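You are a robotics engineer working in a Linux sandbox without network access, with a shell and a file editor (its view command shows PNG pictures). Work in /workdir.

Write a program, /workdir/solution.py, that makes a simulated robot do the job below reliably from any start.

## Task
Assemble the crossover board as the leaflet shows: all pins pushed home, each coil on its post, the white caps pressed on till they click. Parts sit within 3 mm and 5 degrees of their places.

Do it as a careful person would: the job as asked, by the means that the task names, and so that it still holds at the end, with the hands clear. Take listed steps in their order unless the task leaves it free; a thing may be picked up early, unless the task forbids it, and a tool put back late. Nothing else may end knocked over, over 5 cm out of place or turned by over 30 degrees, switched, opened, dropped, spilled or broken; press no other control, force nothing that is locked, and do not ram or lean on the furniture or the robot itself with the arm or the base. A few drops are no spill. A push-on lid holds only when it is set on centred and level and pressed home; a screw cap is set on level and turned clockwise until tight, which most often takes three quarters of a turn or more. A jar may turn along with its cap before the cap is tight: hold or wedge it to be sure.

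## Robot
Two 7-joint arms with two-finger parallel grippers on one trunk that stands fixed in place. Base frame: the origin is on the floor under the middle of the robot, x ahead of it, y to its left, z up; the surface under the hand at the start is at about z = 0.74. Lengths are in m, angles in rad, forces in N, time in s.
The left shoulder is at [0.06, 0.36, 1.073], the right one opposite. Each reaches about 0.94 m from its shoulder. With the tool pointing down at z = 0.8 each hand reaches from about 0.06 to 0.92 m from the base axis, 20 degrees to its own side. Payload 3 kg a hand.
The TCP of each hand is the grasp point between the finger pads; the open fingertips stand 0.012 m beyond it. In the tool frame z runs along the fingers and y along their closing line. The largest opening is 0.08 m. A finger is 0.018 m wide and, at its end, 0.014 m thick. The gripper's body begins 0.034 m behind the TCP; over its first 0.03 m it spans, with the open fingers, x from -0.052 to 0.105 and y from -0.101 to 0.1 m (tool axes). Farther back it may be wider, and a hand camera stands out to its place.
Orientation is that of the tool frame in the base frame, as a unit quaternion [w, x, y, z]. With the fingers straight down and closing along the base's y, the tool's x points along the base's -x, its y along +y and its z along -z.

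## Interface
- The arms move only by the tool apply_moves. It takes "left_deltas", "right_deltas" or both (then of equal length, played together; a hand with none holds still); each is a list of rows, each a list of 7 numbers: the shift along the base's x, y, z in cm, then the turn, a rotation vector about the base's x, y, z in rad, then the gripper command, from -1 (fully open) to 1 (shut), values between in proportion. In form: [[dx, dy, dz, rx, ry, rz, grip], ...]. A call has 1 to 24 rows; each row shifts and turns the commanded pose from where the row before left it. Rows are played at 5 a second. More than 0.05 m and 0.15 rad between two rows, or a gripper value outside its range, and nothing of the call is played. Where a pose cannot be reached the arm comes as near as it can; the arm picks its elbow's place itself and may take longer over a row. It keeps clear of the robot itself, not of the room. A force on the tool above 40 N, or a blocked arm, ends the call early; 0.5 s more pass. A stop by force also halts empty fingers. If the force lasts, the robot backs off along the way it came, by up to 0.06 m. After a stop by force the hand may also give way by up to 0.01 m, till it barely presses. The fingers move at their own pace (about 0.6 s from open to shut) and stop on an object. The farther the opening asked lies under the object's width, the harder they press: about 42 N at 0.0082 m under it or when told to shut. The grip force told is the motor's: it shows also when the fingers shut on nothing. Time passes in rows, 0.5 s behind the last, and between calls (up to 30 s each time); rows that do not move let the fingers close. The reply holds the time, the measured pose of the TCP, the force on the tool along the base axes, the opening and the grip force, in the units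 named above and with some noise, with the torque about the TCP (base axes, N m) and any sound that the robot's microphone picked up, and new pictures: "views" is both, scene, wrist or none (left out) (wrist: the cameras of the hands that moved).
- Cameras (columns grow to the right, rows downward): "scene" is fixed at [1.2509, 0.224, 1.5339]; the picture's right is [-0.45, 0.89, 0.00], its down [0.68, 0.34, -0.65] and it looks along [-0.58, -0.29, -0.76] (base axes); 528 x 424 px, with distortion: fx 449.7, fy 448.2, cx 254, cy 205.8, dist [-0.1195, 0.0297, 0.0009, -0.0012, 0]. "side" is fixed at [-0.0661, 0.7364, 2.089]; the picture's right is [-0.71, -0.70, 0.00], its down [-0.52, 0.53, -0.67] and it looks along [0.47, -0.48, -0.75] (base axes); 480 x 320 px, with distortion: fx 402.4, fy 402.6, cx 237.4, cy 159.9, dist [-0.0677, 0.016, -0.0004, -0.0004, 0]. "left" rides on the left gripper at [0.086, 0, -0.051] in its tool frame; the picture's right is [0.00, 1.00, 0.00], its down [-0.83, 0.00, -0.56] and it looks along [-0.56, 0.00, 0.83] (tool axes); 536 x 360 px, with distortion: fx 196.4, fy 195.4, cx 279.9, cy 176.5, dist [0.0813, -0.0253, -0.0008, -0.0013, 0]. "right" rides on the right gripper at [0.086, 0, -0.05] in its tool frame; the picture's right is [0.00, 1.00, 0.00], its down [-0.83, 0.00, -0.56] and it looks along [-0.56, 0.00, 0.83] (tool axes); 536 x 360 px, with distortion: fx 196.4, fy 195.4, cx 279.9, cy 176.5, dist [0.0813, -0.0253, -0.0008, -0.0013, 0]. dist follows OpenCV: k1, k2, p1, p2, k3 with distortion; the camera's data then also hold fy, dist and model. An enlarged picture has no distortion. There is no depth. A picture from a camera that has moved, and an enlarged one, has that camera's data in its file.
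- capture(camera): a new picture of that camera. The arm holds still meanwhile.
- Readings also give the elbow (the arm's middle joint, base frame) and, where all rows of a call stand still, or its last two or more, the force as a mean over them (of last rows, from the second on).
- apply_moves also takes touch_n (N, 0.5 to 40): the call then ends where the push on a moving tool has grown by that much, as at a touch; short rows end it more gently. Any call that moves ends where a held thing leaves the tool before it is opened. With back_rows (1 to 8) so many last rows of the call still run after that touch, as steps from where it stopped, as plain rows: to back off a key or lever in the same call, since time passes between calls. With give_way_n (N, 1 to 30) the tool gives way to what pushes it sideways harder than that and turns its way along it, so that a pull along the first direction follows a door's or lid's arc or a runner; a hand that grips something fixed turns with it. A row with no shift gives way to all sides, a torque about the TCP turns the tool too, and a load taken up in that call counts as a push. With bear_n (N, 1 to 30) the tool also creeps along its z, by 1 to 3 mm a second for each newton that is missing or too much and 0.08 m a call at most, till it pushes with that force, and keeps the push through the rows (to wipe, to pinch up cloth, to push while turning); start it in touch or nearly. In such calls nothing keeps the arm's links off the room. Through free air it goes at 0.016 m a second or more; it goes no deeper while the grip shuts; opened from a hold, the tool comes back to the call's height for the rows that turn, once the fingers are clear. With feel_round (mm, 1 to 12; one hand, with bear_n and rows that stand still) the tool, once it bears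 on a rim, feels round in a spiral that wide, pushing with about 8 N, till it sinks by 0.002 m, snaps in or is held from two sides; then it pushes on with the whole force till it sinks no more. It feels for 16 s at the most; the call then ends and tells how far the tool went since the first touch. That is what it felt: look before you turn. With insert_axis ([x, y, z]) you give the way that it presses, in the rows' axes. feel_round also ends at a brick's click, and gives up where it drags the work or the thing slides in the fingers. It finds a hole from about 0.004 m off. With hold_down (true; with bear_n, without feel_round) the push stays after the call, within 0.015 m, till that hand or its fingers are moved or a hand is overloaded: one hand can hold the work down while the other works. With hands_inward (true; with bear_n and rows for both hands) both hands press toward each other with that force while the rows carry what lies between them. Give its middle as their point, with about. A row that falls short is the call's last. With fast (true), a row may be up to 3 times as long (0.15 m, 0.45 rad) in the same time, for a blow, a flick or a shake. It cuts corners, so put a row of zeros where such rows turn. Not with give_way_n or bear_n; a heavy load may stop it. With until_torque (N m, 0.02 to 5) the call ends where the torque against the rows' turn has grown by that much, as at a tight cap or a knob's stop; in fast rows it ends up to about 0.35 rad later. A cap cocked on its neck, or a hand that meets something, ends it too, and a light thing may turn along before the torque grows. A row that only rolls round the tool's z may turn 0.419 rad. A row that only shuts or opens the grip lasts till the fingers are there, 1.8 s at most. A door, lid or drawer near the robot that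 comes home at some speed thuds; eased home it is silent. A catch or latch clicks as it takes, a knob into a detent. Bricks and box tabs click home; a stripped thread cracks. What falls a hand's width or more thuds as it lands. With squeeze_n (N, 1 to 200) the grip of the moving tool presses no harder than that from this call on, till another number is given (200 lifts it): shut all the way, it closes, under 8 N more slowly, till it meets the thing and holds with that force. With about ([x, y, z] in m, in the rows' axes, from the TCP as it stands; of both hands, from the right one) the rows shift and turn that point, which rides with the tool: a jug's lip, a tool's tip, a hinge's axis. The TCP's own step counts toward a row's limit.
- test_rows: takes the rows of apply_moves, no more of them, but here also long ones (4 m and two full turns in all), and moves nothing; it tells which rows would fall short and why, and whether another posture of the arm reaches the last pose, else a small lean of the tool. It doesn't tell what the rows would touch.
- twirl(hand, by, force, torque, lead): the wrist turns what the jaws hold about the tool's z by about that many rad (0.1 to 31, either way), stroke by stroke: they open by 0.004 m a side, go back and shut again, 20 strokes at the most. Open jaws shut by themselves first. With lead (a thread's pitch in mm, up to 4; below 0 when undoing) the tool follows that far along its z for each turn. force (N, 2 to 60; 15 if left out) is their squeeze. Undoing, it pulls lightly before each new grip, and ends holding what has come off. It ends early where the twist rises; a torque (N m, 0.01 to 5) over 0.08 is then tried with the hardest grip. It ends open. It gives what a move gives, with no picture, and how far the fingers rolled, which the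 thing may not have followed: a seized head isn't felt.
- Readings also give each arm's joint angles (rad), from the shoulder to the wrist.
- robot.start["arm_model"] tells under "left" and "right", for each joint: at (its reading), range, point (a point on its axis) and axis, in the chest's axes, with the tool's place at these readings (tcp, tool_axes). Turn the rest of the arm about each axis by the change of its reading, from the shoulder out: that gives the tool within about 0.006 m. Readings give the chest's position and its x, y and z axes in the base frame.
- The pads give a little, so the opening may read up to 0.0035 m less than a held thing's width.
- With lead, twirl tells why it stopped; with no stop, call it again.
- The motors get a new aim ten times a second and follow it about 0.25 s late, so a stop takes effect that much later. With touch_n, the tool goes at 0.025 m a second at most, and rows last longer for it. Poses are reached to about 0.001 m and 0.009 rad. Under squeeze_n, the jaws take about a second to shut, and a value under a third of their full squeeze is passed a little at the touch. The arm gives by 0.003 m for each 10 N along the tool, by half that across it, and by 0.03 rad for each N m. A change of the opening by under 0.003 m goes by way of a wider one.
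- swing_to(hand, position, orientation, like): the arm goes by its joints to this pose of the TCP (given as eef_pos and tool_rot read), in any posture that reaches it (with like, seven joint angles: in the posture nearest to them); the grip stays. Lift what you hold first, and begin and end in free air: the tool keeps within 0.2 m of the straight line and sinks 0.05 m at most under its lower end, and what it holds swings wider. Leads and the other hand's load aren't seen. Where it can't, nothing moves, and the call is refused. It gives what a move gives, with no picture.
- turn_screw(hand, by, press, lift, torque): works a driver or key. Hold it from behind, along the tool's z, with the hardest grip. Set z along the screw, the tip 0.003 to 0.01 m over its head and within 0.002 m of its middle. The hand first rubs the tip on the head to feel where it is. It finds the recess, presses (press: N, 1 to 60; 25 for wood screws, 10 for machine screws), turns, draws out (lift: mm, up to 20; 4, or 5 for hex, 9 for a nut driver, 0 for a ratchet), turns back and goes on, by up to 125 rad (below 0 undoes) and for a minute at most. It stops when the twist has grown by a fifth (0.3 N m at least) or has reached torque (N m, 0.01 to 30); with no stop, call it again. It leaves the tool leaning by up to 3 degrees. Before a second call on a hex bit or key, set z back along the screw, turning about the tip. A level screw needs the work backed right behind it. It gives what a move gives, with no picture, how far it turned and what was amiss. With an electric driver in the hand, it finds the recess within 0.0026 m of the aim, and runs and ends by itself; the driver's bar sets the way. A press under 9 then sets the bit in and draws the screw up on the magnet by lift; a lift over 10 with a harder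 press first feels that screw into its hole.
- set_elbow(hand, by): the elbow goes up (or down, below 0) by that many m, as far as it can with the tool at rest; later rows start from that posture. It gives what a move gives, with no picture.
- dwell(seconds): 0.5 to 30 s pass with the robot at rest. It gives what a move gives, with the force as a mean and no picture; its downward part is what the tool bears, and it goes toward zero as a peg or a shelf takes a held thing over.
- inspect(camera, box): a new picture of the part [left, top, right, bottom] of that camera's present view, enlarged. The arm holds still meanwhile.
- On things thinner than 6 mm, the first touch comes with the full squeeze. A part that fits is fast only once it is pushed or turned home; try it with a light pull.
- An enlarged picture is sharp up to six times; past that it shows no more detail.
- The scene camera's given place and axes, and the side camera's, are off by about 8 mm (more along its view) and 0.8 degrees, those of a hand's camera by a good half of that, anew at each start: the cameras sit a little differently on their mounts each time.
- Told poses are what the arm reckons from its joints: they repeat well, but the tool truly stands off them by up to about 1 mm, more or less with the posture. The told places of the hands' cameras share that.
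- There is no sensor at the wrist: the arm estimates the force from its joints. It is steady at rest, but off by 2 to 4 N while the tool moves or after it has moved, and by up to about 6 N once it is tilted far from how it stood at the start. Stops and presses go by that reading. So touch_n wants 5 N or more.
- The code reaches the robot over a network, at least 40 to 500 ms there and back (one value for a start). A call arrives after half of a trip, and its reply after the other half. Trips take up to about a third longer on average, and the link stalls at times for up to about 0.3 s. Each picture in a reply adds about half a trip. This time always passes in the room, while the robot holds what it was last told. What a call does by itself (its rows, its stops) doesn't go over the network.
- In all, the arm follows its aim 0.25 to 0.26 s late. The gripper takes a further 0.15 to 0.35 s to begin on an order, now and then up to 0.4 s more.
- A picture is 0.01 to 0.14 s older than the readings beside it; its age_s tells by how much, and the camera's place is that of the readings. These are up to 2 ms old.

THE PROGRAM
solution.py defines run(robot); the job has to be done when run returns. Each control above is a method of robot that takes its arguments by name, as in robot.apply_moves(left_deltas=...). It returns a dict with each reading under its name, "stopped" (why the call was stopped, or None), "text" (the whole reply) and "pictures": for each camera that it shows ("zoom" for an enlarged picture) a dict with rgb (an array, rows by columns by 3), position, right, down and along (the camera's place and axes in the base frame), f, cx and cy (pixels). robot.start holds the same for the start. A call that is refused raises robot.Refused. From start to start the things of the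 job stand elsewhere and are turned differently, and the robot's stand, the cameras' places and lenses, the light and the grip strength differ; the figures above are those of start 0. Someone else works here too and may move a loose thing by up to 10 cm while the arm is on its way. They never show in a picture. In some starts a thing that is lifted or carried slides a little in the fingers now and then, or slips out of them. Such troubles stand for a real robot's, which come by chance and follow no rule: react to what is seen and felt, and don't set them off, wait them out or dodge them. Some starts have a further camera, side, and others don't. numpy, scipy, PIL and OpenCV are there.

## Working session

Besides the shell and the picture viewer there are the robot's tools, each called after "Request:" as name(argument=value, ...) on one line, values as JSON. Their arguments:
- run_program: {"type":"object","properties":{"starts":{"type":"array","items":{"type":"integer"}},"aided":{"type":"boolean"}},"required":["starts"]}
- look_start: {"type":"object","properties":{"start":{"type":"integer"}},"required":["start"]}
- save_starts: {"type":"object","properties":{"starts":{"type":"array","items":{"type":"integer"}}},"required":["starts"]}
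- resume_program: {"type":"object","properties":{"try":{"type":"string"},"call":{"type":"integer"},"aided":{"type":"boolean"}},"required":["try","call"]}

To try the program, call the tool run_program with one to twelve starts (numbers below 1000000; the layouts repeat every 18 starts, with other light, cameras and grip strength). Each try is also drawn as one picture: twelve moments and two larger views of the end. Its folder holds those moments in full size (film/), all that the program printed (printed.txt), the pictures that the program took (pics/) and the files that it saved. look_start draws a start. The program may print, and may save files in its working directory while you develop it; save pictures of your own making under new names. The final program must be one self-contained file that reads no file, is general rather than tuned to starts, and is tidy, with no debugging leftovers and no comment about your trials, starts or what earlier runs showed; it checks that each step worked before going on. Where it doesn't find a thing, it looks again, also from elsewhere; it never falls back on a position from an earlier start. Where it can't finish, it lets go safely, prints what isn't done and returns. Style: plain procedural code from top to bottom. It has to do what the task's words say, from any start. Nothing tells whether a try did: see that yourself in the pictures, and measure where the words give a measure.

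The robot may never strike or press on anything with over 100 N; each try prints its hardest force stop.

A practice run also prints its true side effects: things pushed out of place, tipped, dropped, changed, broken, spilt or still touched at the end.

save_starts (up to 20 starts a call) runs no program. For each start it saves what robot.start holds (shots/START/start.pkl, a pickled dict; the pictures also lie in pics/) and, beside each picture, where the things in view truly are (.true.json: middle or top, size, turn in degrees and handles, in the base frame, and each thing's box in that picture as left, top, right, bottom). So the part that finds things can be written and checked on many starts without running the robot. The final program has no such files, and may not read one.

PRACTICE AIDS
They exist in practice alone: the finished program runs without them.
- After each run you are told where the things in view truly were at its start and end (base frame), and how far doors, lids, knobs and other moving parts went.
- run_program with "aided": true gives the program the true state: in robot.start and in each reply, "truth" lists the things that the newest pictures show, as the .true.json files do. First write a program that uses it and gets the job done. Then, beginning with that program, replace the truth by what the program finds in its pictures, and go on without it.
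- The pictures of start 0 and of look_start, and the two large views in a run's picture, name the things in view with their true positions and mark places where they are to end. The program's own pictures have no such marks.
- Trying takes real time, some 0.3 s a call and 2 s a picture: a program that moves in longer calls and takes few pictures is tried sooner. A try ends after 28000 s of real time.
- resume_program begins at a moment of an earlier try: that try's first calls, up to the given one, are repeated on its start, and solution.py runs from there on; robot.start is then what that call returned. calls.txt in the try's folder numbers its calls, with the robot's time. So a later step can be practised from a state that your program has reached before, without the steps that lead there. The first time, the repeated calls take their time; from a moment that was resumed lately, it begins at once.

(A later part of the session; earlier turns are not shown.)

```bash
cd /workdir && ls && wc -l new/*.py && cat build.sh && cat new/a_head.py
```

```text
build.sh
cal0.pkl
dev.py
ed.py
lg.py
mont.py
new
new_bak_016
off.py
off2.py
pics
runs
shots
sm.py
sol_dbg_013.py
solution.py
src
start0
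t1.py
t10.py
t11.py
t12.py
t13.py
t14.py
t15.py
t16.py
t17.py
t2.py
t3.py
t4.py
t5.py
t6.py
t7.py
t8.py
t9.py
vw.py
  214 new/a_head.py
  203 new/b_move.py
  225 new/c_see.py
   91 new/d_board.py
  229 new/e_find.py
  145 new/f_plan.py
  192 new/g_work.py
   20 new/x_drop.py
   28 new/x_elb.py
   64 new/z_dbg.py
 1411 total
#!/bin/bash
# build.sh [dbg|final] [extra test file]
cd /workdir
F="new/a_head.py new/b_move.py new/c_see.py new/d_board.py new/e_find.py new/f_plan.py new/g_work.py"
if [ "$1" = final ]; then cat $F | grep -v '^ *debug[a-z_]*(' > solution.py; else cat $F new/z_dbg.py $2 > solution.py; fi
python3 -c "import ast;ast.parse(open('solution.py').read())" && wc -l solution.py
"""Assemble the crossover board: resistors, capacitors and connector, then the coils, then their caps.

Each hand camera is first calibrated on the board's holes. Every part is then found in the pictures,
gripped in a way that is within reach and clear of everything else, checked in the fingers, and pressed
home by touch. A part that is moved, slides or falls is looked for again and, if need be, stood up.
Lengths are in m, angles in rad and forces in N; a pose is a 4 x 4 matrix in the base frame.
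"""
import cv2
import numpy as np
from scipy.optimize import least_squares
from scipy.spatial.transform import Rotation

# ---------------------------------------------------------------- the robot

SIDE = {"left": 1, "right": -1}
OTHER = {"left": "right", "right": "left"}
SHOULDER = {"left": np.array([0.06, 0.36, 1.073]), "right": np.array([0.06, -0.36, 1.073])}
ARM = 0.708                                   # shoulder to wrist, a little short of stretched
WRIST = 0.207                                 # from the wrist to the TCP
OPEN = 0.08
UP = np.array([0.0, 0.0, 1.0])
DOWN = np.diag([-1.0, 1.0, -1.0])             # fingers down, closing along y, camera toward the robot
CAMERA_AT = np.array([0.0862, 0.0, -0.0508])  # the hand camera in the tool frame
CAMERA_AXES = np.array([[0.0, -0.8269, -0.5623], [1.0, 0.0, 0.0], [0.0, -0.5623, 0.8269]])
# The hand as boxes (x, y and z ranges in the tool frame); a finger's y counts from its pad.
FINGER = [((-0.009, 0.009), (0.0, 0.014), (-0.006, 0.012)), ((-0.010, 0.010), (0.010, 0.020), (-0.016, -0.008)),
          ((-0.010, 0.010), (0.014, 0.027), (-0.034, -0.016))]
PALM = [((-0.019, 0.019), (-0.101, 0.101), (-0.060, -0.034)), ((-0.028, 0.028), (-0.101, 0.101), (-0.105, -0.070)),
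        ((-0.050, -0.028), (-0.017, 0.017), (-0.079, -0.043)), ((0.078, 0.093), (-0.014, 0.014), (-0.060, -0.047)),
        ((0.093, 0.107), (-0.014, 0.014), (-0.075, -0.063)), ((-0.050, 0.050), (-0.050, 0.050), (-0.220, -0.115))]

# ---------------------------------------------------------------- the parts
# A part's frame has its origin under the middle of its body, x along its row of pins and z up.

SIZE = {"white resistor": (0.0398, 0.0108, 0.0158), "green resistor": (0.0398, 0.0108, 0.0158),
        "yellow capacitor": (0.0306, 0.0147, 0.0248), "red capacitor": (0.0415, 0.0215, 0.0318),
        "blue capacitor": (0.0218, 0.0218, 0.0338), "orange connector": (0.0400, 0.0148, 0.0180),
        "large coil": (0.0560, 0.0560, 0.0220), "medium coil": (0.0450, 0.0450, 0.0220),
        "small coil": (0.0337, 0.0337, 0.0220), "cap": (0.0200, 0.0200, 0.0128),
        "kitting block": (0.150, 0.200, 0.016), "post": (0.008, 0.008, 0.030), "stop": (0.031, 0.011, 0.010)}
PITCH = {"white resistor": 0.0320, "green resistor": 0.0320, "yellow capacitor": 0.0239,
         "red capacitor": 0.0373, "blue capacitor": 0.0100, "orange connector": 0.0299}
PIN = 0.007
COILS = ("medium coil", "small coil", "large coil")
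GROOVES = (-0.075, -0.025, 0.025, 0.075)      # they run along the kitting block's x
# Ranges of hue (degrees) and saturation, and the least brightness, once the table looks like TABLE_RGB.
TABLE_RGB = np.array([110.0, 140.0, 165.0])
WHITE, COPPER, GREEN = ((-60, 300), (0.0, 0.19), 70), ((8, 29), (0.42, 1.0), 25), ((115, 160), (0.33, 1.0), 35)
COLOUR = {"white resistor": WHITE, "cap": WHITE, "post": WHITE, "stop": WHITE, **dict.fromkeys(COILS, COPPER),
          "green resistor": GREEN, "yellow capacitor": ((41, 72), (0.38, 1.0), 55),
          "red capacitor": ((-15, 11), (0.36, 1.0), 35), "blue capacitor": ((215, 260), (0.42, 1.0), 35),
          "orange connector": ((12, 31), (0.60, 1.0), 75), "kitting block": ((26, 41), (0.22, 0.60), 55)}
# Glossy sides mirror what is round them, so from above a part may show only its top: a thin slice of it.
SLICE = 0.002
SIZE.update({kind + " top": (length, width, SLICE) for kind, (length, width, _) in SIZE.items()})
COLOUR.update({kind + " top": colour for kind, colour in COLOUR.items()})

# ---------------------------------------------------------------- the board, as the leaflet shows it
# The board's frame has its origin in the middle of the top face, x toward the posts and y toward C1.

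TABLE = 0.74
BOARD_RISE = 0.0135                           # the top face above the table
BOARD, HOLDER = (0.085, 0.130), (0.098, 0.143)  # half the length and width of the board and of the plate under it
STOPS = [(x * i, y * j, yaw) for x, y, yaw in ((0.061, 0.136, 0.0), (0.091, 0.105, np.pi / 2))
         for i in (-1, 1) for j in (-1, 1)]   # the white blocks that keep the board on the plate
SLOTS = {"R1": ("white resistor", -0.0076, 0.0893), "R2": ("green resistor", -0.0076, -0.0008),
         "R3": ("white resistor", -0.0076, -0.0906), "C2": ("yellow capacitor", -0.0535, 0.0451),
         "C4": ("yellow capacitor", -0.0535, -0.0418), "J1": ("orange connector", -0.0535, -0.0967),
         "C3": ("blue capacitor", -0.0535, 0.0021), "C1": ("red capacitor", -0.0535, 0.0971)}
POSTS = {"medium coil": (0.0470, -0.0906), "small coil": (0.0470, -0.0008), "large coil": (0.0470, 0.0893)}
HOLES = np.array([[x, y + side * PITCH[kind] / 2, 0.0] for kind, x, y in SLOTS.values() for side in (-1, 1)])
STEPS = {**{name: (kind, (x, y, 0.0)) for name, (kind, x, y) in SLOTS.items()},   # in the leaflet's order
         **{coil: (coil, (x, y, 0.0)) for coil, (x, y) in POSTS.items()},
         **{"cap on the " + coil: ("cap", (x, y, SIZE[coil][2])) for coil, (x, y) in POSTS.items()}}

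state = {}


class Failed(Exception):
    """A step could not be done."""


# ---------------------------------------------------------------- geometry

def turn(axis, angle):
    return Rotation.from_euler(axis, angle).as_matrix()


def rotvec(matrix):
    return Rotation.from_matrix(matrix).as_rotvec()


def frame(position, axes=np.eye(3)):
    pose = np.eye(4)
    pose[:3, :3], pose[:3, 3] = axes, position
    return pose


def nudge(step):
    """The pose for a shift step[:3] and a rotation vector step[3:6]."""
    return frame(step[:3], cv2.Rodrigues(np.array(step[3:6], float))[0])


def apply(pose, points):
    return np.asarray(points, float) @ pose[:3, :3].T + pose[:3, 3]


def raised(pose, by):
    return frame(pose[:3, 3] + by * UP, pose[:3, :3])


def at_height(pose, z):
    return raised(pose, z - pose[2, 3])


def heading(pose):
    return np.arctan2(pose[1, 0], pose[0, 0])


def tilt(pose):
    return np.arccos(np.clip(pose[2, 2], -1, 1))


def apart(a, b):
    """The level distance between two points."""
    return np.hypot(a[0] - b[0], a[1] - b[1])


def around(point, half, up=0.0):
    """The corners of a box that stands on the point."""
    hx, hy = np.broadcast_to(half, 2)
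    return np.asarray(point) + np.array([[x, y, z] for x in (-hx, hx) for y in (-hy, hy) for z in (0, up)])


def is_round(kind):
    return SIZE[kind][0] == SIZE[kind][1]


def corners(kind):
    """Points whose hull is the part's body, with its rounded edges."""
    length, width, height = SIZE[kind]
    if is_round(kind):
        bevel = {"cap": 0.0013, "blue capacitor": 0.001, "post": 0.001}.get(kind, 0.0002)
        angles = np.linspace(0, 2 * np.pi, 36, endpoint=False)
        rings = [(width / 2, 0.0), (width / 2, height - bevel), (width / 2 - bevel, height)]
        return np.vstack([np.c_[r * np.cos(angles), r * np.sin(angles), np.full(36, z)] for r, z in rings])
    bevel = 0.0006 if kind in PITCH else 0.0001
    return np.vstack([around([0, 0, dz], (length / 2 - dx, width / 2 - dy), height - 2 * dz)
                      for dx, dy, dz in bevel * (1 - np.eye(3))])


def pins(kind):
    """The tips of the part's pins."""
    return np.array([[side * PITCH[kind] / 2, 0, -PIN] for side in (-1, 1) if kind in PITCH]).reshape(-1, 3)


def middle(kind, pose):
    return apply(pose, [0, 0, SIZE[kind][2] / 2])


def lowest(kind, pose):
    return apply(pose, corners(kind))[:, 2].min()


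def within(pose, half, point):
    """Whether the point lies over the rectangle round the pose."""
    return (np.abs(apply(np.linalg.inv(pose), point)[:2]) <= half).all()


def table(hand):
    return state[hand]["board"][2, 3] - BOARD_RISE if "board" in state[hand] else TABLE


def seat(hand, step):
    """The pose that the step's part is to have."""
    return state[hand]["board"] @ frame(STEPS[step][1], turn("z", np.pi / 2))


def hand_axes(yaw, lean=0.0, roll=0.0):
    """Fingers down, the camera looking toward yaw; lean swings the fingertips that way, roll to its left."""
    return turn("z", yaw) @ turn("y", -lean) @ turn("x", roll) @ DOWN


def bearing(hand, points):
    way = np.asarray(points)[..., :2] - SHOULDER[hand][:2]
    return np.arctan2(way[..., 1], way[..., 0])


def twist(hand, poses):
    """How far the wrist is turned inward, toward the other hand, at these poses."""
    yaw = np.arctan2(-poses[..., 0, 1], poses[..., 1, 1])
    return (SIDE[hand] * (bearing(hand, poses[..., :3, 3]) - yaw) + 2.35) % (2 * np.pi) - 2.35


def wrist(poses):
    return poses[..., :3, 3] - WRIST * poses[..., :3, 2]


def wrist_bend(hand, poses):
    """How far the fingers point below the forearm's line, with the elbow up."""
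    way, axis = wrist(poses) - SHOULDER[hand], poses[..., :3, 2]
    out = np.hypot(way[..., 0], way[..., 1])
    pitch = np.arctan2(axis[..., 2], (axis * way)[..., :2].sum(-1) / out)
    joint = out + 1j * way[..., 2] - 0.088j * np.exp(1j * pitch)
    at_wrist = np.arccos(np.clip((np.abs(joint) ** 2 + 0.393 ** 2 - 0.327 ** 2) / (2 * 0.393 * np.abs(joint)), -1, 1))
    return np.angle(joint) - at_wrist - 0.212 - pitch


def reaches(hand, poses, arm=ARM):
    """Whether the arm is long enough for these poses."""
    axis, way = poses[..., :3, 2], wrist(poses) - SHOULDER[hand]
    along = (way * axis).sum(-1)
    return np.hypot(along, np.linalg.norm(way - along[..., None] * axis, axis=-1) - 0.088) <= arm
```

```bash
cd /workdir && cat new/b_move.py new/c_see.py
```

```text
# ---------------------------------------------------------------- room for the hand

CELL, CORNER, CELLS = 0.002, np.array([0.30, -0.70]), (420, 700)  # the map of heights


def disc(radius):
    return cv2.getStructuringElement(cv2.MORPH_ELLIPSE, (2 * int(round(radius)) + 1,) * 2)


def cells(points):
    return np.clip(np.rint((points[..., :2] - CORNER) / CELL).astype(np.int32), 0, np.array(CELLS, np.int32) - 1)


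def fixed_things(hand):
    """The posts, the stops and the parts that are in place, each as its kind and pose."""
    if "board" not in state[hand]:
        return []
    board = state[hand]["board"]
    return ([("post", board @ frame([x, y, 0])) for x, y in POSTS.values()]
            + [("stop", board @ frame([x, y, -0.009], turn("z", yaw))) for x, y, yaw in STOPS]
            + [(STEPS[step][0], seat(hand, step)) for step in state["done"]])


def heights(hand, margin, without=None):
    """A map of how high the known things stand within margin of each cell."""
    things = fixed_things(hand) + [(thing["kind"], thing["pose"]) for thing in state["loose"] if thing is not without]
    if "block" in state:
        things.append(("kitting block", state["block"]))
    solids = sorted((apply(pose, corners(kind)) for kind, pose in things), key=lambda solid: solid[:, 2].max())
    if "board" in state[hand]:
        solids = [apply(state[hand]["board"], around(z * UP, half)) for z, half in ((-0.007, HOLDER), (0, BOARD))] + solids
    ground = np.full(CELLS, table(hand), np.float32)
    for solid in solids:
        cv2.fillConvexPoly(ground, cv2.convexHull(cells(solid)[:, ::-1].copy()), float(solid[:, 2].max()))
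    if "leaflet" in state[hand]:
        foot, end = state[hand]["leaflet"]
        x, y = (CORNER[k] + CELL * np.arange(CELLS[k]) for k in (0, 1))
        ground += np.outer(np.clip(2 * (x - foot + 0.006), 0, 0.35), SIDE[hand] * (end - y) > -0.01)
    return cv2.dilate(ground, disc(margin / CELL))


def hand_points(opening):
    """Points all over the hand's surface, in the tool frame."""
    points = []
    for box in PALM + [(x, side * (np.array(y) + opening / 2), z) for x, y, z in FINGER for side in (-1, 1)]:
        spacing = 0.006 + 0.12 * abs(box[2][1])
        grid = np.stack(np.meshgrid(*[np.linspace(a, b, int(abs(b - a) / spacing) + 2) for a, b in box]), -1)
        grid[1:-1, 1:-1, 1:-1] = np.nan
        points.append(grid[~np.isnan(grid[..., 0])])
    return np.vstack(points)


def headroom(ground, poses, points):
    """For each pose, by how much all the points stay above the ground."""
    room = []
    for first in range(0, len(poses), 200):
        some = poses[first:first + 200]
        placed = points @ some[:, :3, :3].transpose(0, 2, 1) + some[:, None, :3, 3]
        at = cells(placed)
        room.extend((placed[..., 2] - ground[at[..., 0], at[..., 1]]).min(1))
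    return np.array(room)


# ---------------------------------------------------------------- moving

def note(reply):
    """Keep the readings of a reply, and whether a part was heard to snap home."""
    for hand in SIDE:
        if hand + "_eef_pos" in reply:
            w, x, y, z = reply[hand + "_tool_rot"]
            state[hand]["pose"] = frame(reply[hand + "_eef_pos"], Rotation.from_quat([x, y, z, w]).as_matrix())
            state[hand].update(gap=reply[hand + "_finger_gap"], elbow=np.array(reply[hand + "_elbow"]))
    sounds = " ".join(line for line in reply["text"].split("\n") if line.startswith("heard"))
    if "snap" in sounds or "click" in sounds:
        state["snapped"] = True
    return reply


def tool(hand):
    return state[hand]["pose"].copy()


def as_deltas(hand, rows):
    grip = float(np.clip(1 - 2 * state[hand]["opening"] / OPEN, -1, 1))
    return {hand + "_deltas": [[*map(float, 100 * row[:3]), *map(float, row[3:]), grip] for row in rows]}


def tuck_elbow(hand):
    """Raise the elbow if it has swung aside, where it could meet the room."""
    outward = SIDE[hand] * turn("z", bearing(hand, wrist(tool(hand))))[:, 1]
    if not -0.10 < (state[hand]["elbow"] - SHOULDER[hand]) @ outward < 0.04:
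        note(state["robot"].set_elbow(hand=hand, by=0.3))


def play(hand, rows, **options):
    """Play rows of shift and rotation vector, in calls that swing the elbow little; returns whether they all ran."""
    rows = np.array(rows)
    while len(rows):
        sweeps = np.abs(rows[:24, 5]) + 2 * np.hypot(*rows[:24, :2].T)
        swings = np.cumsum(np.hypot(*rows[:24, 3:5].T) + (0.1 + np.hypot(*tool(hand)[:2, 2])) * sweeps)
        count = max((swings <= 0.25).sum(), 1)
        if note(state["robot"].apply_moves(**as_deltas(hand, rows[:count]), **options))["stopped"]:
            return False
        if swings[count - 1] > 0.04 and not options:
            tuck_elbow(hand)
        rows = rows[count:]
    return True


def stride(start, end):
    return np.r_[end[:3, 3] - start[:3, 3], rotvec(end[:3, :3] @ start[:3, :3].T)]


def move(hand, *poses, step=0.035, rest=1, **options):
    """Go through the poses in straight lines."""
    arm = state[hand]
    if np.linalg.norm(rotvec(arm["aim"] @ arm["pose"][:3, :3].T)) > 0.02:
        arm["aim"] = arm["pose"][:3, :3]
    rows = []
    for start, end in zip((frame(arm["pose"][:3, 3], arm["aim"]), *poses), poses):
        row = stride(start, end)
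        count = int(max(np.linalg.norm(row[:3]) / step, np.linalg.norm(row[3:]) / 0.12)) + 1
        rows += [row / count] * count
    arm["aim"] = poses[-1][:3, :3]
    return play(hand, rows + [np.zeros(6)] * rest, **options)


def shift(hand, by, step, **options):
    count = int(np.linalg.norm(by) / step) + 1
    return play(hand, [np.r_[by, 0, 0, 0] / count] * count, **options)


def arrive(hand, *poses, within=0.0007, **options):
    """Go through the poses and trim the last one by the readings; returns whether the hand got there."""
    free = move(hand, *poses, **options)
    for trims_left in (3, 2, 1, 0):
        off = (poses[-1] - tool(hand))[:3, 3]
        if not free or not trims_left or not within < np.linalg.norm(off) < 0.01:
            return free and np.linalg.norm(off) < max(within, 0.003)
        free = shift(hand, 0.7 * off, 0.02)


def set_fingers(hand, opening):
    state[hand]["opening"] = min(opening, OPEN)
    play(hand, [np.zeros(6)] * 4)


def route(hand, start, end):
    """Poses that lead up from start and across to above end, with the hand and its load clear of all things."""
    way, twists = [start, end], twist(hand, np.array([start, end]))
    if np.ptp(twists) > 2.2:
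        halfway = (start + end)[:3, 3] / 2
        way.insert(1, frame(halfway, hand_axes(bearing(hand, halfway) - SIDE[hand] * twists.mean())))
    crossing = []
    for a, b in zip(way, way[1:]):
        for row in np.outer(np.linspace(0, 1, 13), stride(a, b)):
            crossing.append(at_height(frame(a[:3, 3] + row[:3], nudge(row)[:3, :3] @ a[:3, :3]), 0.0))
    ground = np.maximum(heights(hand, 0.008), table(hand) + 0.05)
    level = 0.008 - headroom(ground, np.array(crossing), np.vstack([hand_points(OPEN), state[hand]["load"]])).min()
    return [at_height(pose, max(pose[2, 3], level)) for pose in way]


def travel(hand, pose, **options):
    return arrive(hand, *route(hand, tool(hand), pose), pose, **options)


def rise(hand):
    """Go straight up till the hand and its load are above all things."""
    return move(hand, route(hand, tool(hand), tool(hand))[0], step=0.012, rest=0)


def can_follow(hand, poses):
    """Whether the arm could go through the poses."""
    make_way(hand)
    rows = [stride(start, end) for start, end in zip([tool(hand)] + poses, poses)]
    try:
        return "every row is in reach" in state["robot"].test_rows(**as_deltas(hand, rows))["text"]
    except state["robot"].Refused:
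        return False


def park(hand):
    rest = frame([0.48, 0.38 * SIDE[hand], 0.98], DOWN)
    if np.abs(stride(tool(hand), rest)).max() > 0.02:
        state[hand]["opening"] = OPEN
        travel(hand, rest, within=0.01)


def make_way(hand):
    """Take the other hand out of this one's way."""
    park(OTHER[hand])


def viewpoint(hand, axes, distance, target):
    """A pose within reach that has the target in the camera's view, clear of the fingers."""
    ray = axes @ CAMERA_AXES @ np.array([0.0, -0.16, 0.987])
    pose = frame(np.asarray(target) - distance * ray - axes @ CAMERA_AT, axes)
    while not reaches(hand, pose, ARM - 0.005) and apart(pose[:3, 3], SHOULDER[hand]) > 0.3:
        pose[:3, 3] -= 0.004 * turn("z", bearing(hand, pose[:3, 3]))[:, 0]
    ground = np.maximum(heights(hand, 0.01), table(hand) + 0.05)
    return raised(pose, max(0.008 - headroom(ground, pose[None], hand_points(OPEN))[0], 0))

# ---------------------------------------------------------------- pictures

def camera_pose(picture):
    """The told pose of the camera, set right by the measured error of its mount."""
    return picture["told"] @ nudge(state[picture["hand"]]["mount"])


def project(picture, points, camera=None):
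    camera = camera_pose(picture) if camera is None else camera
    seen = (np.asarray(points) - camera[:3, 3]) @ camera[:3, :3]
    return seen[..., :2] / np.maximum(seen[..., 2:], 1e-3) * picture["f"] + picture["centre"]


def cast(picture, pixels, z):
    """Where the rays through the pixels meet the height z."""
    camera = camera_pose(picture)
    flat = (np.asarray(pixels, float) - picture["centre"]) / picture["f"]
    rays = np.concatenate([flat, np.ones_like(flat[..., :1])], -1) @ camera[:3, :3].T
    return camera[:3, 3] + rays * (z - camera[2, 3]) / np.minimum(rays[..., 2:], -1e-3)


def pixel_size(picture, point):
    camera = camera_pose(picture)
    return max((point - camera[:3, 3]) @ camera[:3, 2], 0.01) / picture["f"]


def sample(image, pixels):
    flat = np.resize(pixels.astype(np.float32), (pixels.size // 2048 + 1, 1024, 2))
    values = cv2.remap(image, flat, None, cv2.INTER_LINEAR, borderMode=cv2.BORDER_REPLICATE)
    return values.reshape(-1, *image.shape[2:])[:pixels.size // 2].reshape(*pixels.shape[:-1], *image.shape[2:])


def plan_view(picture, image, centre, half, cell):
    """The image laid flat on the level plane through centre; also the place of each of its cells."""
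    hx, hy = np.round(np.broadcast_to(half, 2) / cell)
    x, y = np.meshgrid(np.arange(-hx, hx + 1) * cell, np.arange(-hy, hy + 1) * cell, indexing="ij")
    places = np.asarray(centre) + np.stack([x, y, np.zeros_like(x)], -1)
    return sample(image, project(picture, places)), places


def look(hand, points):
    """An enlarged picture from the hand camera that takes in the points."""
    lens = state[hand]["lens"]
    size = np.array(lens["rgb"].shape[1::-1])
    camera = tool(hand) @ frame(CAMERA_AT, CAMERA_AXES) @ nudge(state[hand]["mount"])
    flat = np.clip(project({"f": 1.0, "centre": 0.0}, points, camera), -1.4, 1.4)
    r2 = (flat ** 2).sum(1, keepdims=True)
    pixels = flat * (1 + lens["dist"][0] * r2 + lens["dist"][1] * r2 ** 2) * lens["f"] + [lens["cx"], lens["cy"]]
    half = size / 2 * np.clip((np.ptp(pixels, axis=0) / size).max(), 1 / 6, 0.98)
    centre = np.clip((pixels.min(0) + pixels.max(0)) / 2, half, size - half)
    box = [int(round(edge)) for edge in (*(centre - half), *(centre + half))]
    zoom = note(state["robot"].inspect(camera=hand, box=box))["pictures"]["zoom"]
    axes = Rotation.from_matrix(np.array([zoom["right"], zoom["down"], zoom["along"]]).T).as_matrix()
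    return {"hand": hand, "rgb": np.asarray(zoom["rgb"], np.float32), "told": frame(zoom["position"], axes),
            "f": zoom["f"], "centre": np.array([zoom["cx"], zoom["cy"]])}


def look_from(hand, axes, distance, target, half, up=0.0):
    """Bring the camera to that distance from the target and take a picture of the box round it."""
    travel(hand, viewpoint(hand, axes, distance, target), within=0.01)
    return look(hand, around(target, half, up))


def balance_colours(picture):
    """Learn the camera's colour cast from the table, the commonest colour in a wide picture."""
    pixels = picture["rgb"].reshape(-1, 3) + 1
    tint = np.log(pixels[:, [0, 2]] / pixels[:, 1:2])
    counts, reds, blues = np.histogram2d(*tint.T, bins=30, range=[(-0.6, 0.0), (0.0, 0.6)])
    i, j = np.unravel_index(cv2.blur(counts, (3, 3)).argmax(), counts.shape)
    table = np.abs(tint - [reds[i] + 0.01, blues[j] + 0.01]).max(1) < 0.05
    state[picture["hand"]]["gain"] = (TABLE_RGB / np.median(pixels[table], axis=0)).astype(np.float32)


def fill(picture, solids):
    """1 where the picture shows one of the solids, each given as points."""
    mask = np.zeros(picture["rgb"].shape[:2], np.uint8)
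    for points in solids:
        cv2.fillConvexPoly(mask, cv2.convexHull(np.rint(project(picture, points).clip(-9999, 9999)).astype(np.int32)), 1)
    return mask


def colour_mask(picture, kind):
    """1 where the picture has the colour of this kind of thing."""
    arm = state[picture["hand"]]
    if "hsv" not in picture:
        picture["hsv"] = cv2.split(cv2.cvtColor(cv2.GaussianBlur(picture["rgb"], (0, 0), 0.8) * arm["gain"], cv2.COLOR_RGB2HSV))
    hue, saturation, value = picture["hsv"]
    (first, last), (palest, richest), darkest = COLOUR[kind]
    mask = ((hue - first) % 360 <= last - first) & (saturation >= palest) & (saturation <= richest) & (value > darkest)
    if COLOUR[kind] == GREEN:                 # the board is green too, but a little bluer
        board = mask & (fill(picture, [apply(arm["board"], around([0, 0, 0], np.add(BOARD, 0.003)))]) > 0)
        mask[board] = hue[board] < np.median(hue[board]) - 3.5 if board.any() else False
    return mask.astype(np.uint8)


def tones(picture):
    """The picture as two tints and a weakened brightness, so that shadows count for little."""
    if "tones" not in picture:
        logs = np.log(cv2.GaussianBlur(picture["rgb"], (0, 0), 0.8) + 15)
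        picture["tones"] = logs @ np.float32([[0.71, 0.41, 0.15], [0.0, -0.82, 0.15], [-0.71, 0.41, 0.15]])
    return picture["tones"]


# ---------------------------------------------------------------- fitting a part's shape to pictures

# The ways in which a fit may shift and turn a pose, one a row; a whole row costs as much as a pixel's miss.
ANYHOW = np.diag([0.05, 0.05, 0.05, 1.0, 1.0, 1.0])
LEVEL, STANDING, SLIDING = ANYHOW[[0, 1, 2, 5]], ANYHOW[[0, 1, 5]], ANYHOW[[0, 1]]
ALL_WAYS = np.array([[np.cos(a), np.sin(a)] for a in np.linspace(0, 2 * np.pi, 32, endpoint=False)])


def moved(kind, pose, step):
    """The pose shifted by step[:3] and turned about the part's middle by step[3:], along the base's axes."""
    centre = middle(kind, pose)
    return frame(centre) @ nudge(step) @ frame(-centre) @ pose


def adjust(kind, pose, freedom, misses):
    """The pose nearby that makes misses(pose), in pixels, smallest; and the misses that remain."""
    fit = least_squares(lambda x: np.r_[misses(moved(kind, pose, x @ freedom)), x], np.zeros(len(freedom)),
                        loss="soft_l1", x_scale="jac", max_nfev=20, ftol=1e-4)
    return moved(kind, pose, fit.x @ freedom), fit.fun[:-len(freedom)]


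def blobs(picture, kind, known=()):
    """The patches of the kind's colour that lie wholly in the picture and aren't the known things (kinds and poses).

    Each is given by its outermost pixels in ALL_WAYS, with a third column that tells where a known thing may hide more.
    """
    pixel = pixel_size(picture, cast(picture, np.array(picture["rgb"].shape[1::-1]) / 2, TABLE))
    alike, hiding = (cv2.dilate(fill(picture, [apply(pose, corners(other)) for other, pose in some]), disc(margin / pixel))
                     for some, margin in (([k for k in known if COLOUR[k[0]] == COLOUR[kind]], 0.0015), (known, 0.0025)))
    mask, tidying = colour_mask(picture, kind) > alike, [(cv2.MORPH_CLOSE, 0.003), (cv2.MORPH_OPEN, 0.0012)]
    for operation, radius in tidying[::-1] if COLOUR[kind] in (WHITE, GREEN) else tidying:
        mask = cv2.morphologyEx(mask.astype(np.uint8), operation, disc(max(radius / pixel, 1)))
    found = []
    for outline in cv2.findContours(mask, cv2.RETR_EXTERNAL, cv2.CHAIN_APPROX_SIMPLE)[0]:
        x, y = outline[(outline[:, 0] @ ALL_WAYS.T).argmax(0), 0].T
        if cv2.contourArea(outline) > 30 and 0 < x.min() < x.max() < mask.shape[1] - 1 and 0 < y.min() < y.max() < len(mask) - 1:
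            found.append(np.c_[x, y, hiding[y, x]])
    return found


def blob_middle(blob):
    return (blob.min(0) + blob.max(0))[:2] / 2


def fit_blobs(kind, pose, views, freedom):
    """Fit the part's silhouette to a blob in each (picture, blob); returns the pose and the mean miss in m."""
    body, cameras = corners(kind), [camera_pose(picture) for picture, _ in views]
    edges = np.vstack([blob for _, blob in views])
    extents = (edges[:, :2] * np.tile(ALL_WAYS, (len(views), 1))).sum(1) + 0.5

    def misses(trial):
        beyond = np.concatenate([(project(picture, apply(trial, body), camera) @ ALL_WAYS.T).max(0)
                                 for (picture, _), camera in zip(views, cameras)]) - extents
        return np.where((edges[:, 2] > 0) & (beyond > 0), 0.05 * beyond, beyond)
    pose, left = adjust(kind, pose, freedom, misses)
    return pose, np.abs(left).mean() * pixel_size(views[0][0], pose[:3, 3])


def rim(picture, kind, pose, count=90):
    """Points of the part along its silhouette, with their pixels and outward normals."""
    body = corners(kind)
    flat = project(picture, apply(pose, body))
    order = cv2.convexHull(flat.astype(np.float32), returnPoints=False)[:, 0]
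    order = np.r_[order, order[0]]
    sides = np.diff(flat[order], axis=0)
    ends = np.r_[0, np.cumsum(np.linalg.norm(sides, axis=1))]
    at = (np.arange(count) + 0.5) / count * ends[-1]
    points = np.c_[tuple(np.interp(at, ends, body[order, k]) for k in range(3))]
    along = sides[np.searchsorted(ends, at) - 1]
    return points, project(picture, apply(pose, points)), along[:, ::-1] * [1, -1] / np.linalg.norm(along, axis=1, keepdims=True)


def edge_strength(picture, kind, pixels, normals, reach):
    """How much each place within reach pixels along the normals looks like the edge of such a part."""
    line = pixels[..., None, :] + np.arange(-reach - 3, reach + 4)[:, None] * normals[:, None]
    shade, own = sample(tones(picture), line), sample(colour_mask(picture, kind).astype(np.float32), line)
    step = np.linalg.norm(shade[..., 4:-2, :] - shade[..., 2:-4, :], axis=-1)
    return step / (step + 0.15) * (0.25 + 0.75 * own[..., :-6]) * (1 - 0.6 * own[..., 6:])


def best_shift(kind, pose, pictures, spacing, *spans):
    """The pose, shifted so that its silhouette lies best on edges; each span is a way and how far along it to try."""
    shifts = np.zeros((1, 3))
    for way, first, last in spans:
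        shifts = (shifts[:, None] + np.outer(np.linspace(first, last, int((last - first) / spacing) + 2), way)).reshape(-1, 3)
    scores = 0
    for picture in pictures:
        points, _, normals = rim(picture, kind, pose, 60)
        reach = max(int(0.4 * spacing / pixel_size(picture, pose[:3, 3])), 1)
        pixels = project(picture, apply(pose, points) + shifts[:, None])
        scores += edge_strength(picture, kind, pixels, normals, reach).max(2).mean(1)
    return frame(shifts[scores.argmax()]) @ pose


def fit_standing(kind, pose, picture, radius):
    """Fit a part that has kept its height and tilt and is within radius of the pose."""
    pose = best_shift(kind, pose, [picture], radius / 8, *[(way, -radius, radius) for way in np.eye(3)[:2]])
    return fit_edges(kind, pose, [picture], SLIDING if is_round(kind) and tilt(pose) < 0.1 else STANDING)


def fit_edges(kind, pose, pictures, freedom, reach=0.002):
    """Draw the part's silhouette onto the edges in the pictures; returns the pose and the share of it on edges."""
    start = pose
    for shrink in (1, 0.5, 0.25):
        marks = []
        for picture in pictures:
            span = max(int(reach * shrink / pixel_size(picture, pose[:3, 3])), 3)
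            points, pixels, normals = rim(picture, kind, pose)
            offsets = np.arange(-span, span + 1)
            strength = edge_strength(picture, kind, pixels, normals, span)
            peak = offsets[(strength * np.exp(-0.3 * (offsets / span) ** 2)).argmax(1)]
            weights = strength ** 3 * (np.abs(offsets - peak[:, None]) <= 1) + 1e-9
            targets = (pixels * normals).sum(1) + weights @ offsets / weights.sum(1)
            good = strength.max(1) > 0.12
            marks.append((picture, camera_pose(picture), points[good], normals[good], targets[good]))
        pose, misses = adjust(kind, start, freedom, lambda trial: np.concatenate(
            [(project(picture, apply(trial, points), camera) * normals).sum(1) - targets
             for picture, camera, points, normals, targets in marks]))
    slack = max(1.2, 0.0005 / pixel_size(pictures[0], pose[:3, 3]))
    return pose, (np.abs(misses) < slack).sum() / (len(pixels) * len(pictures))
```

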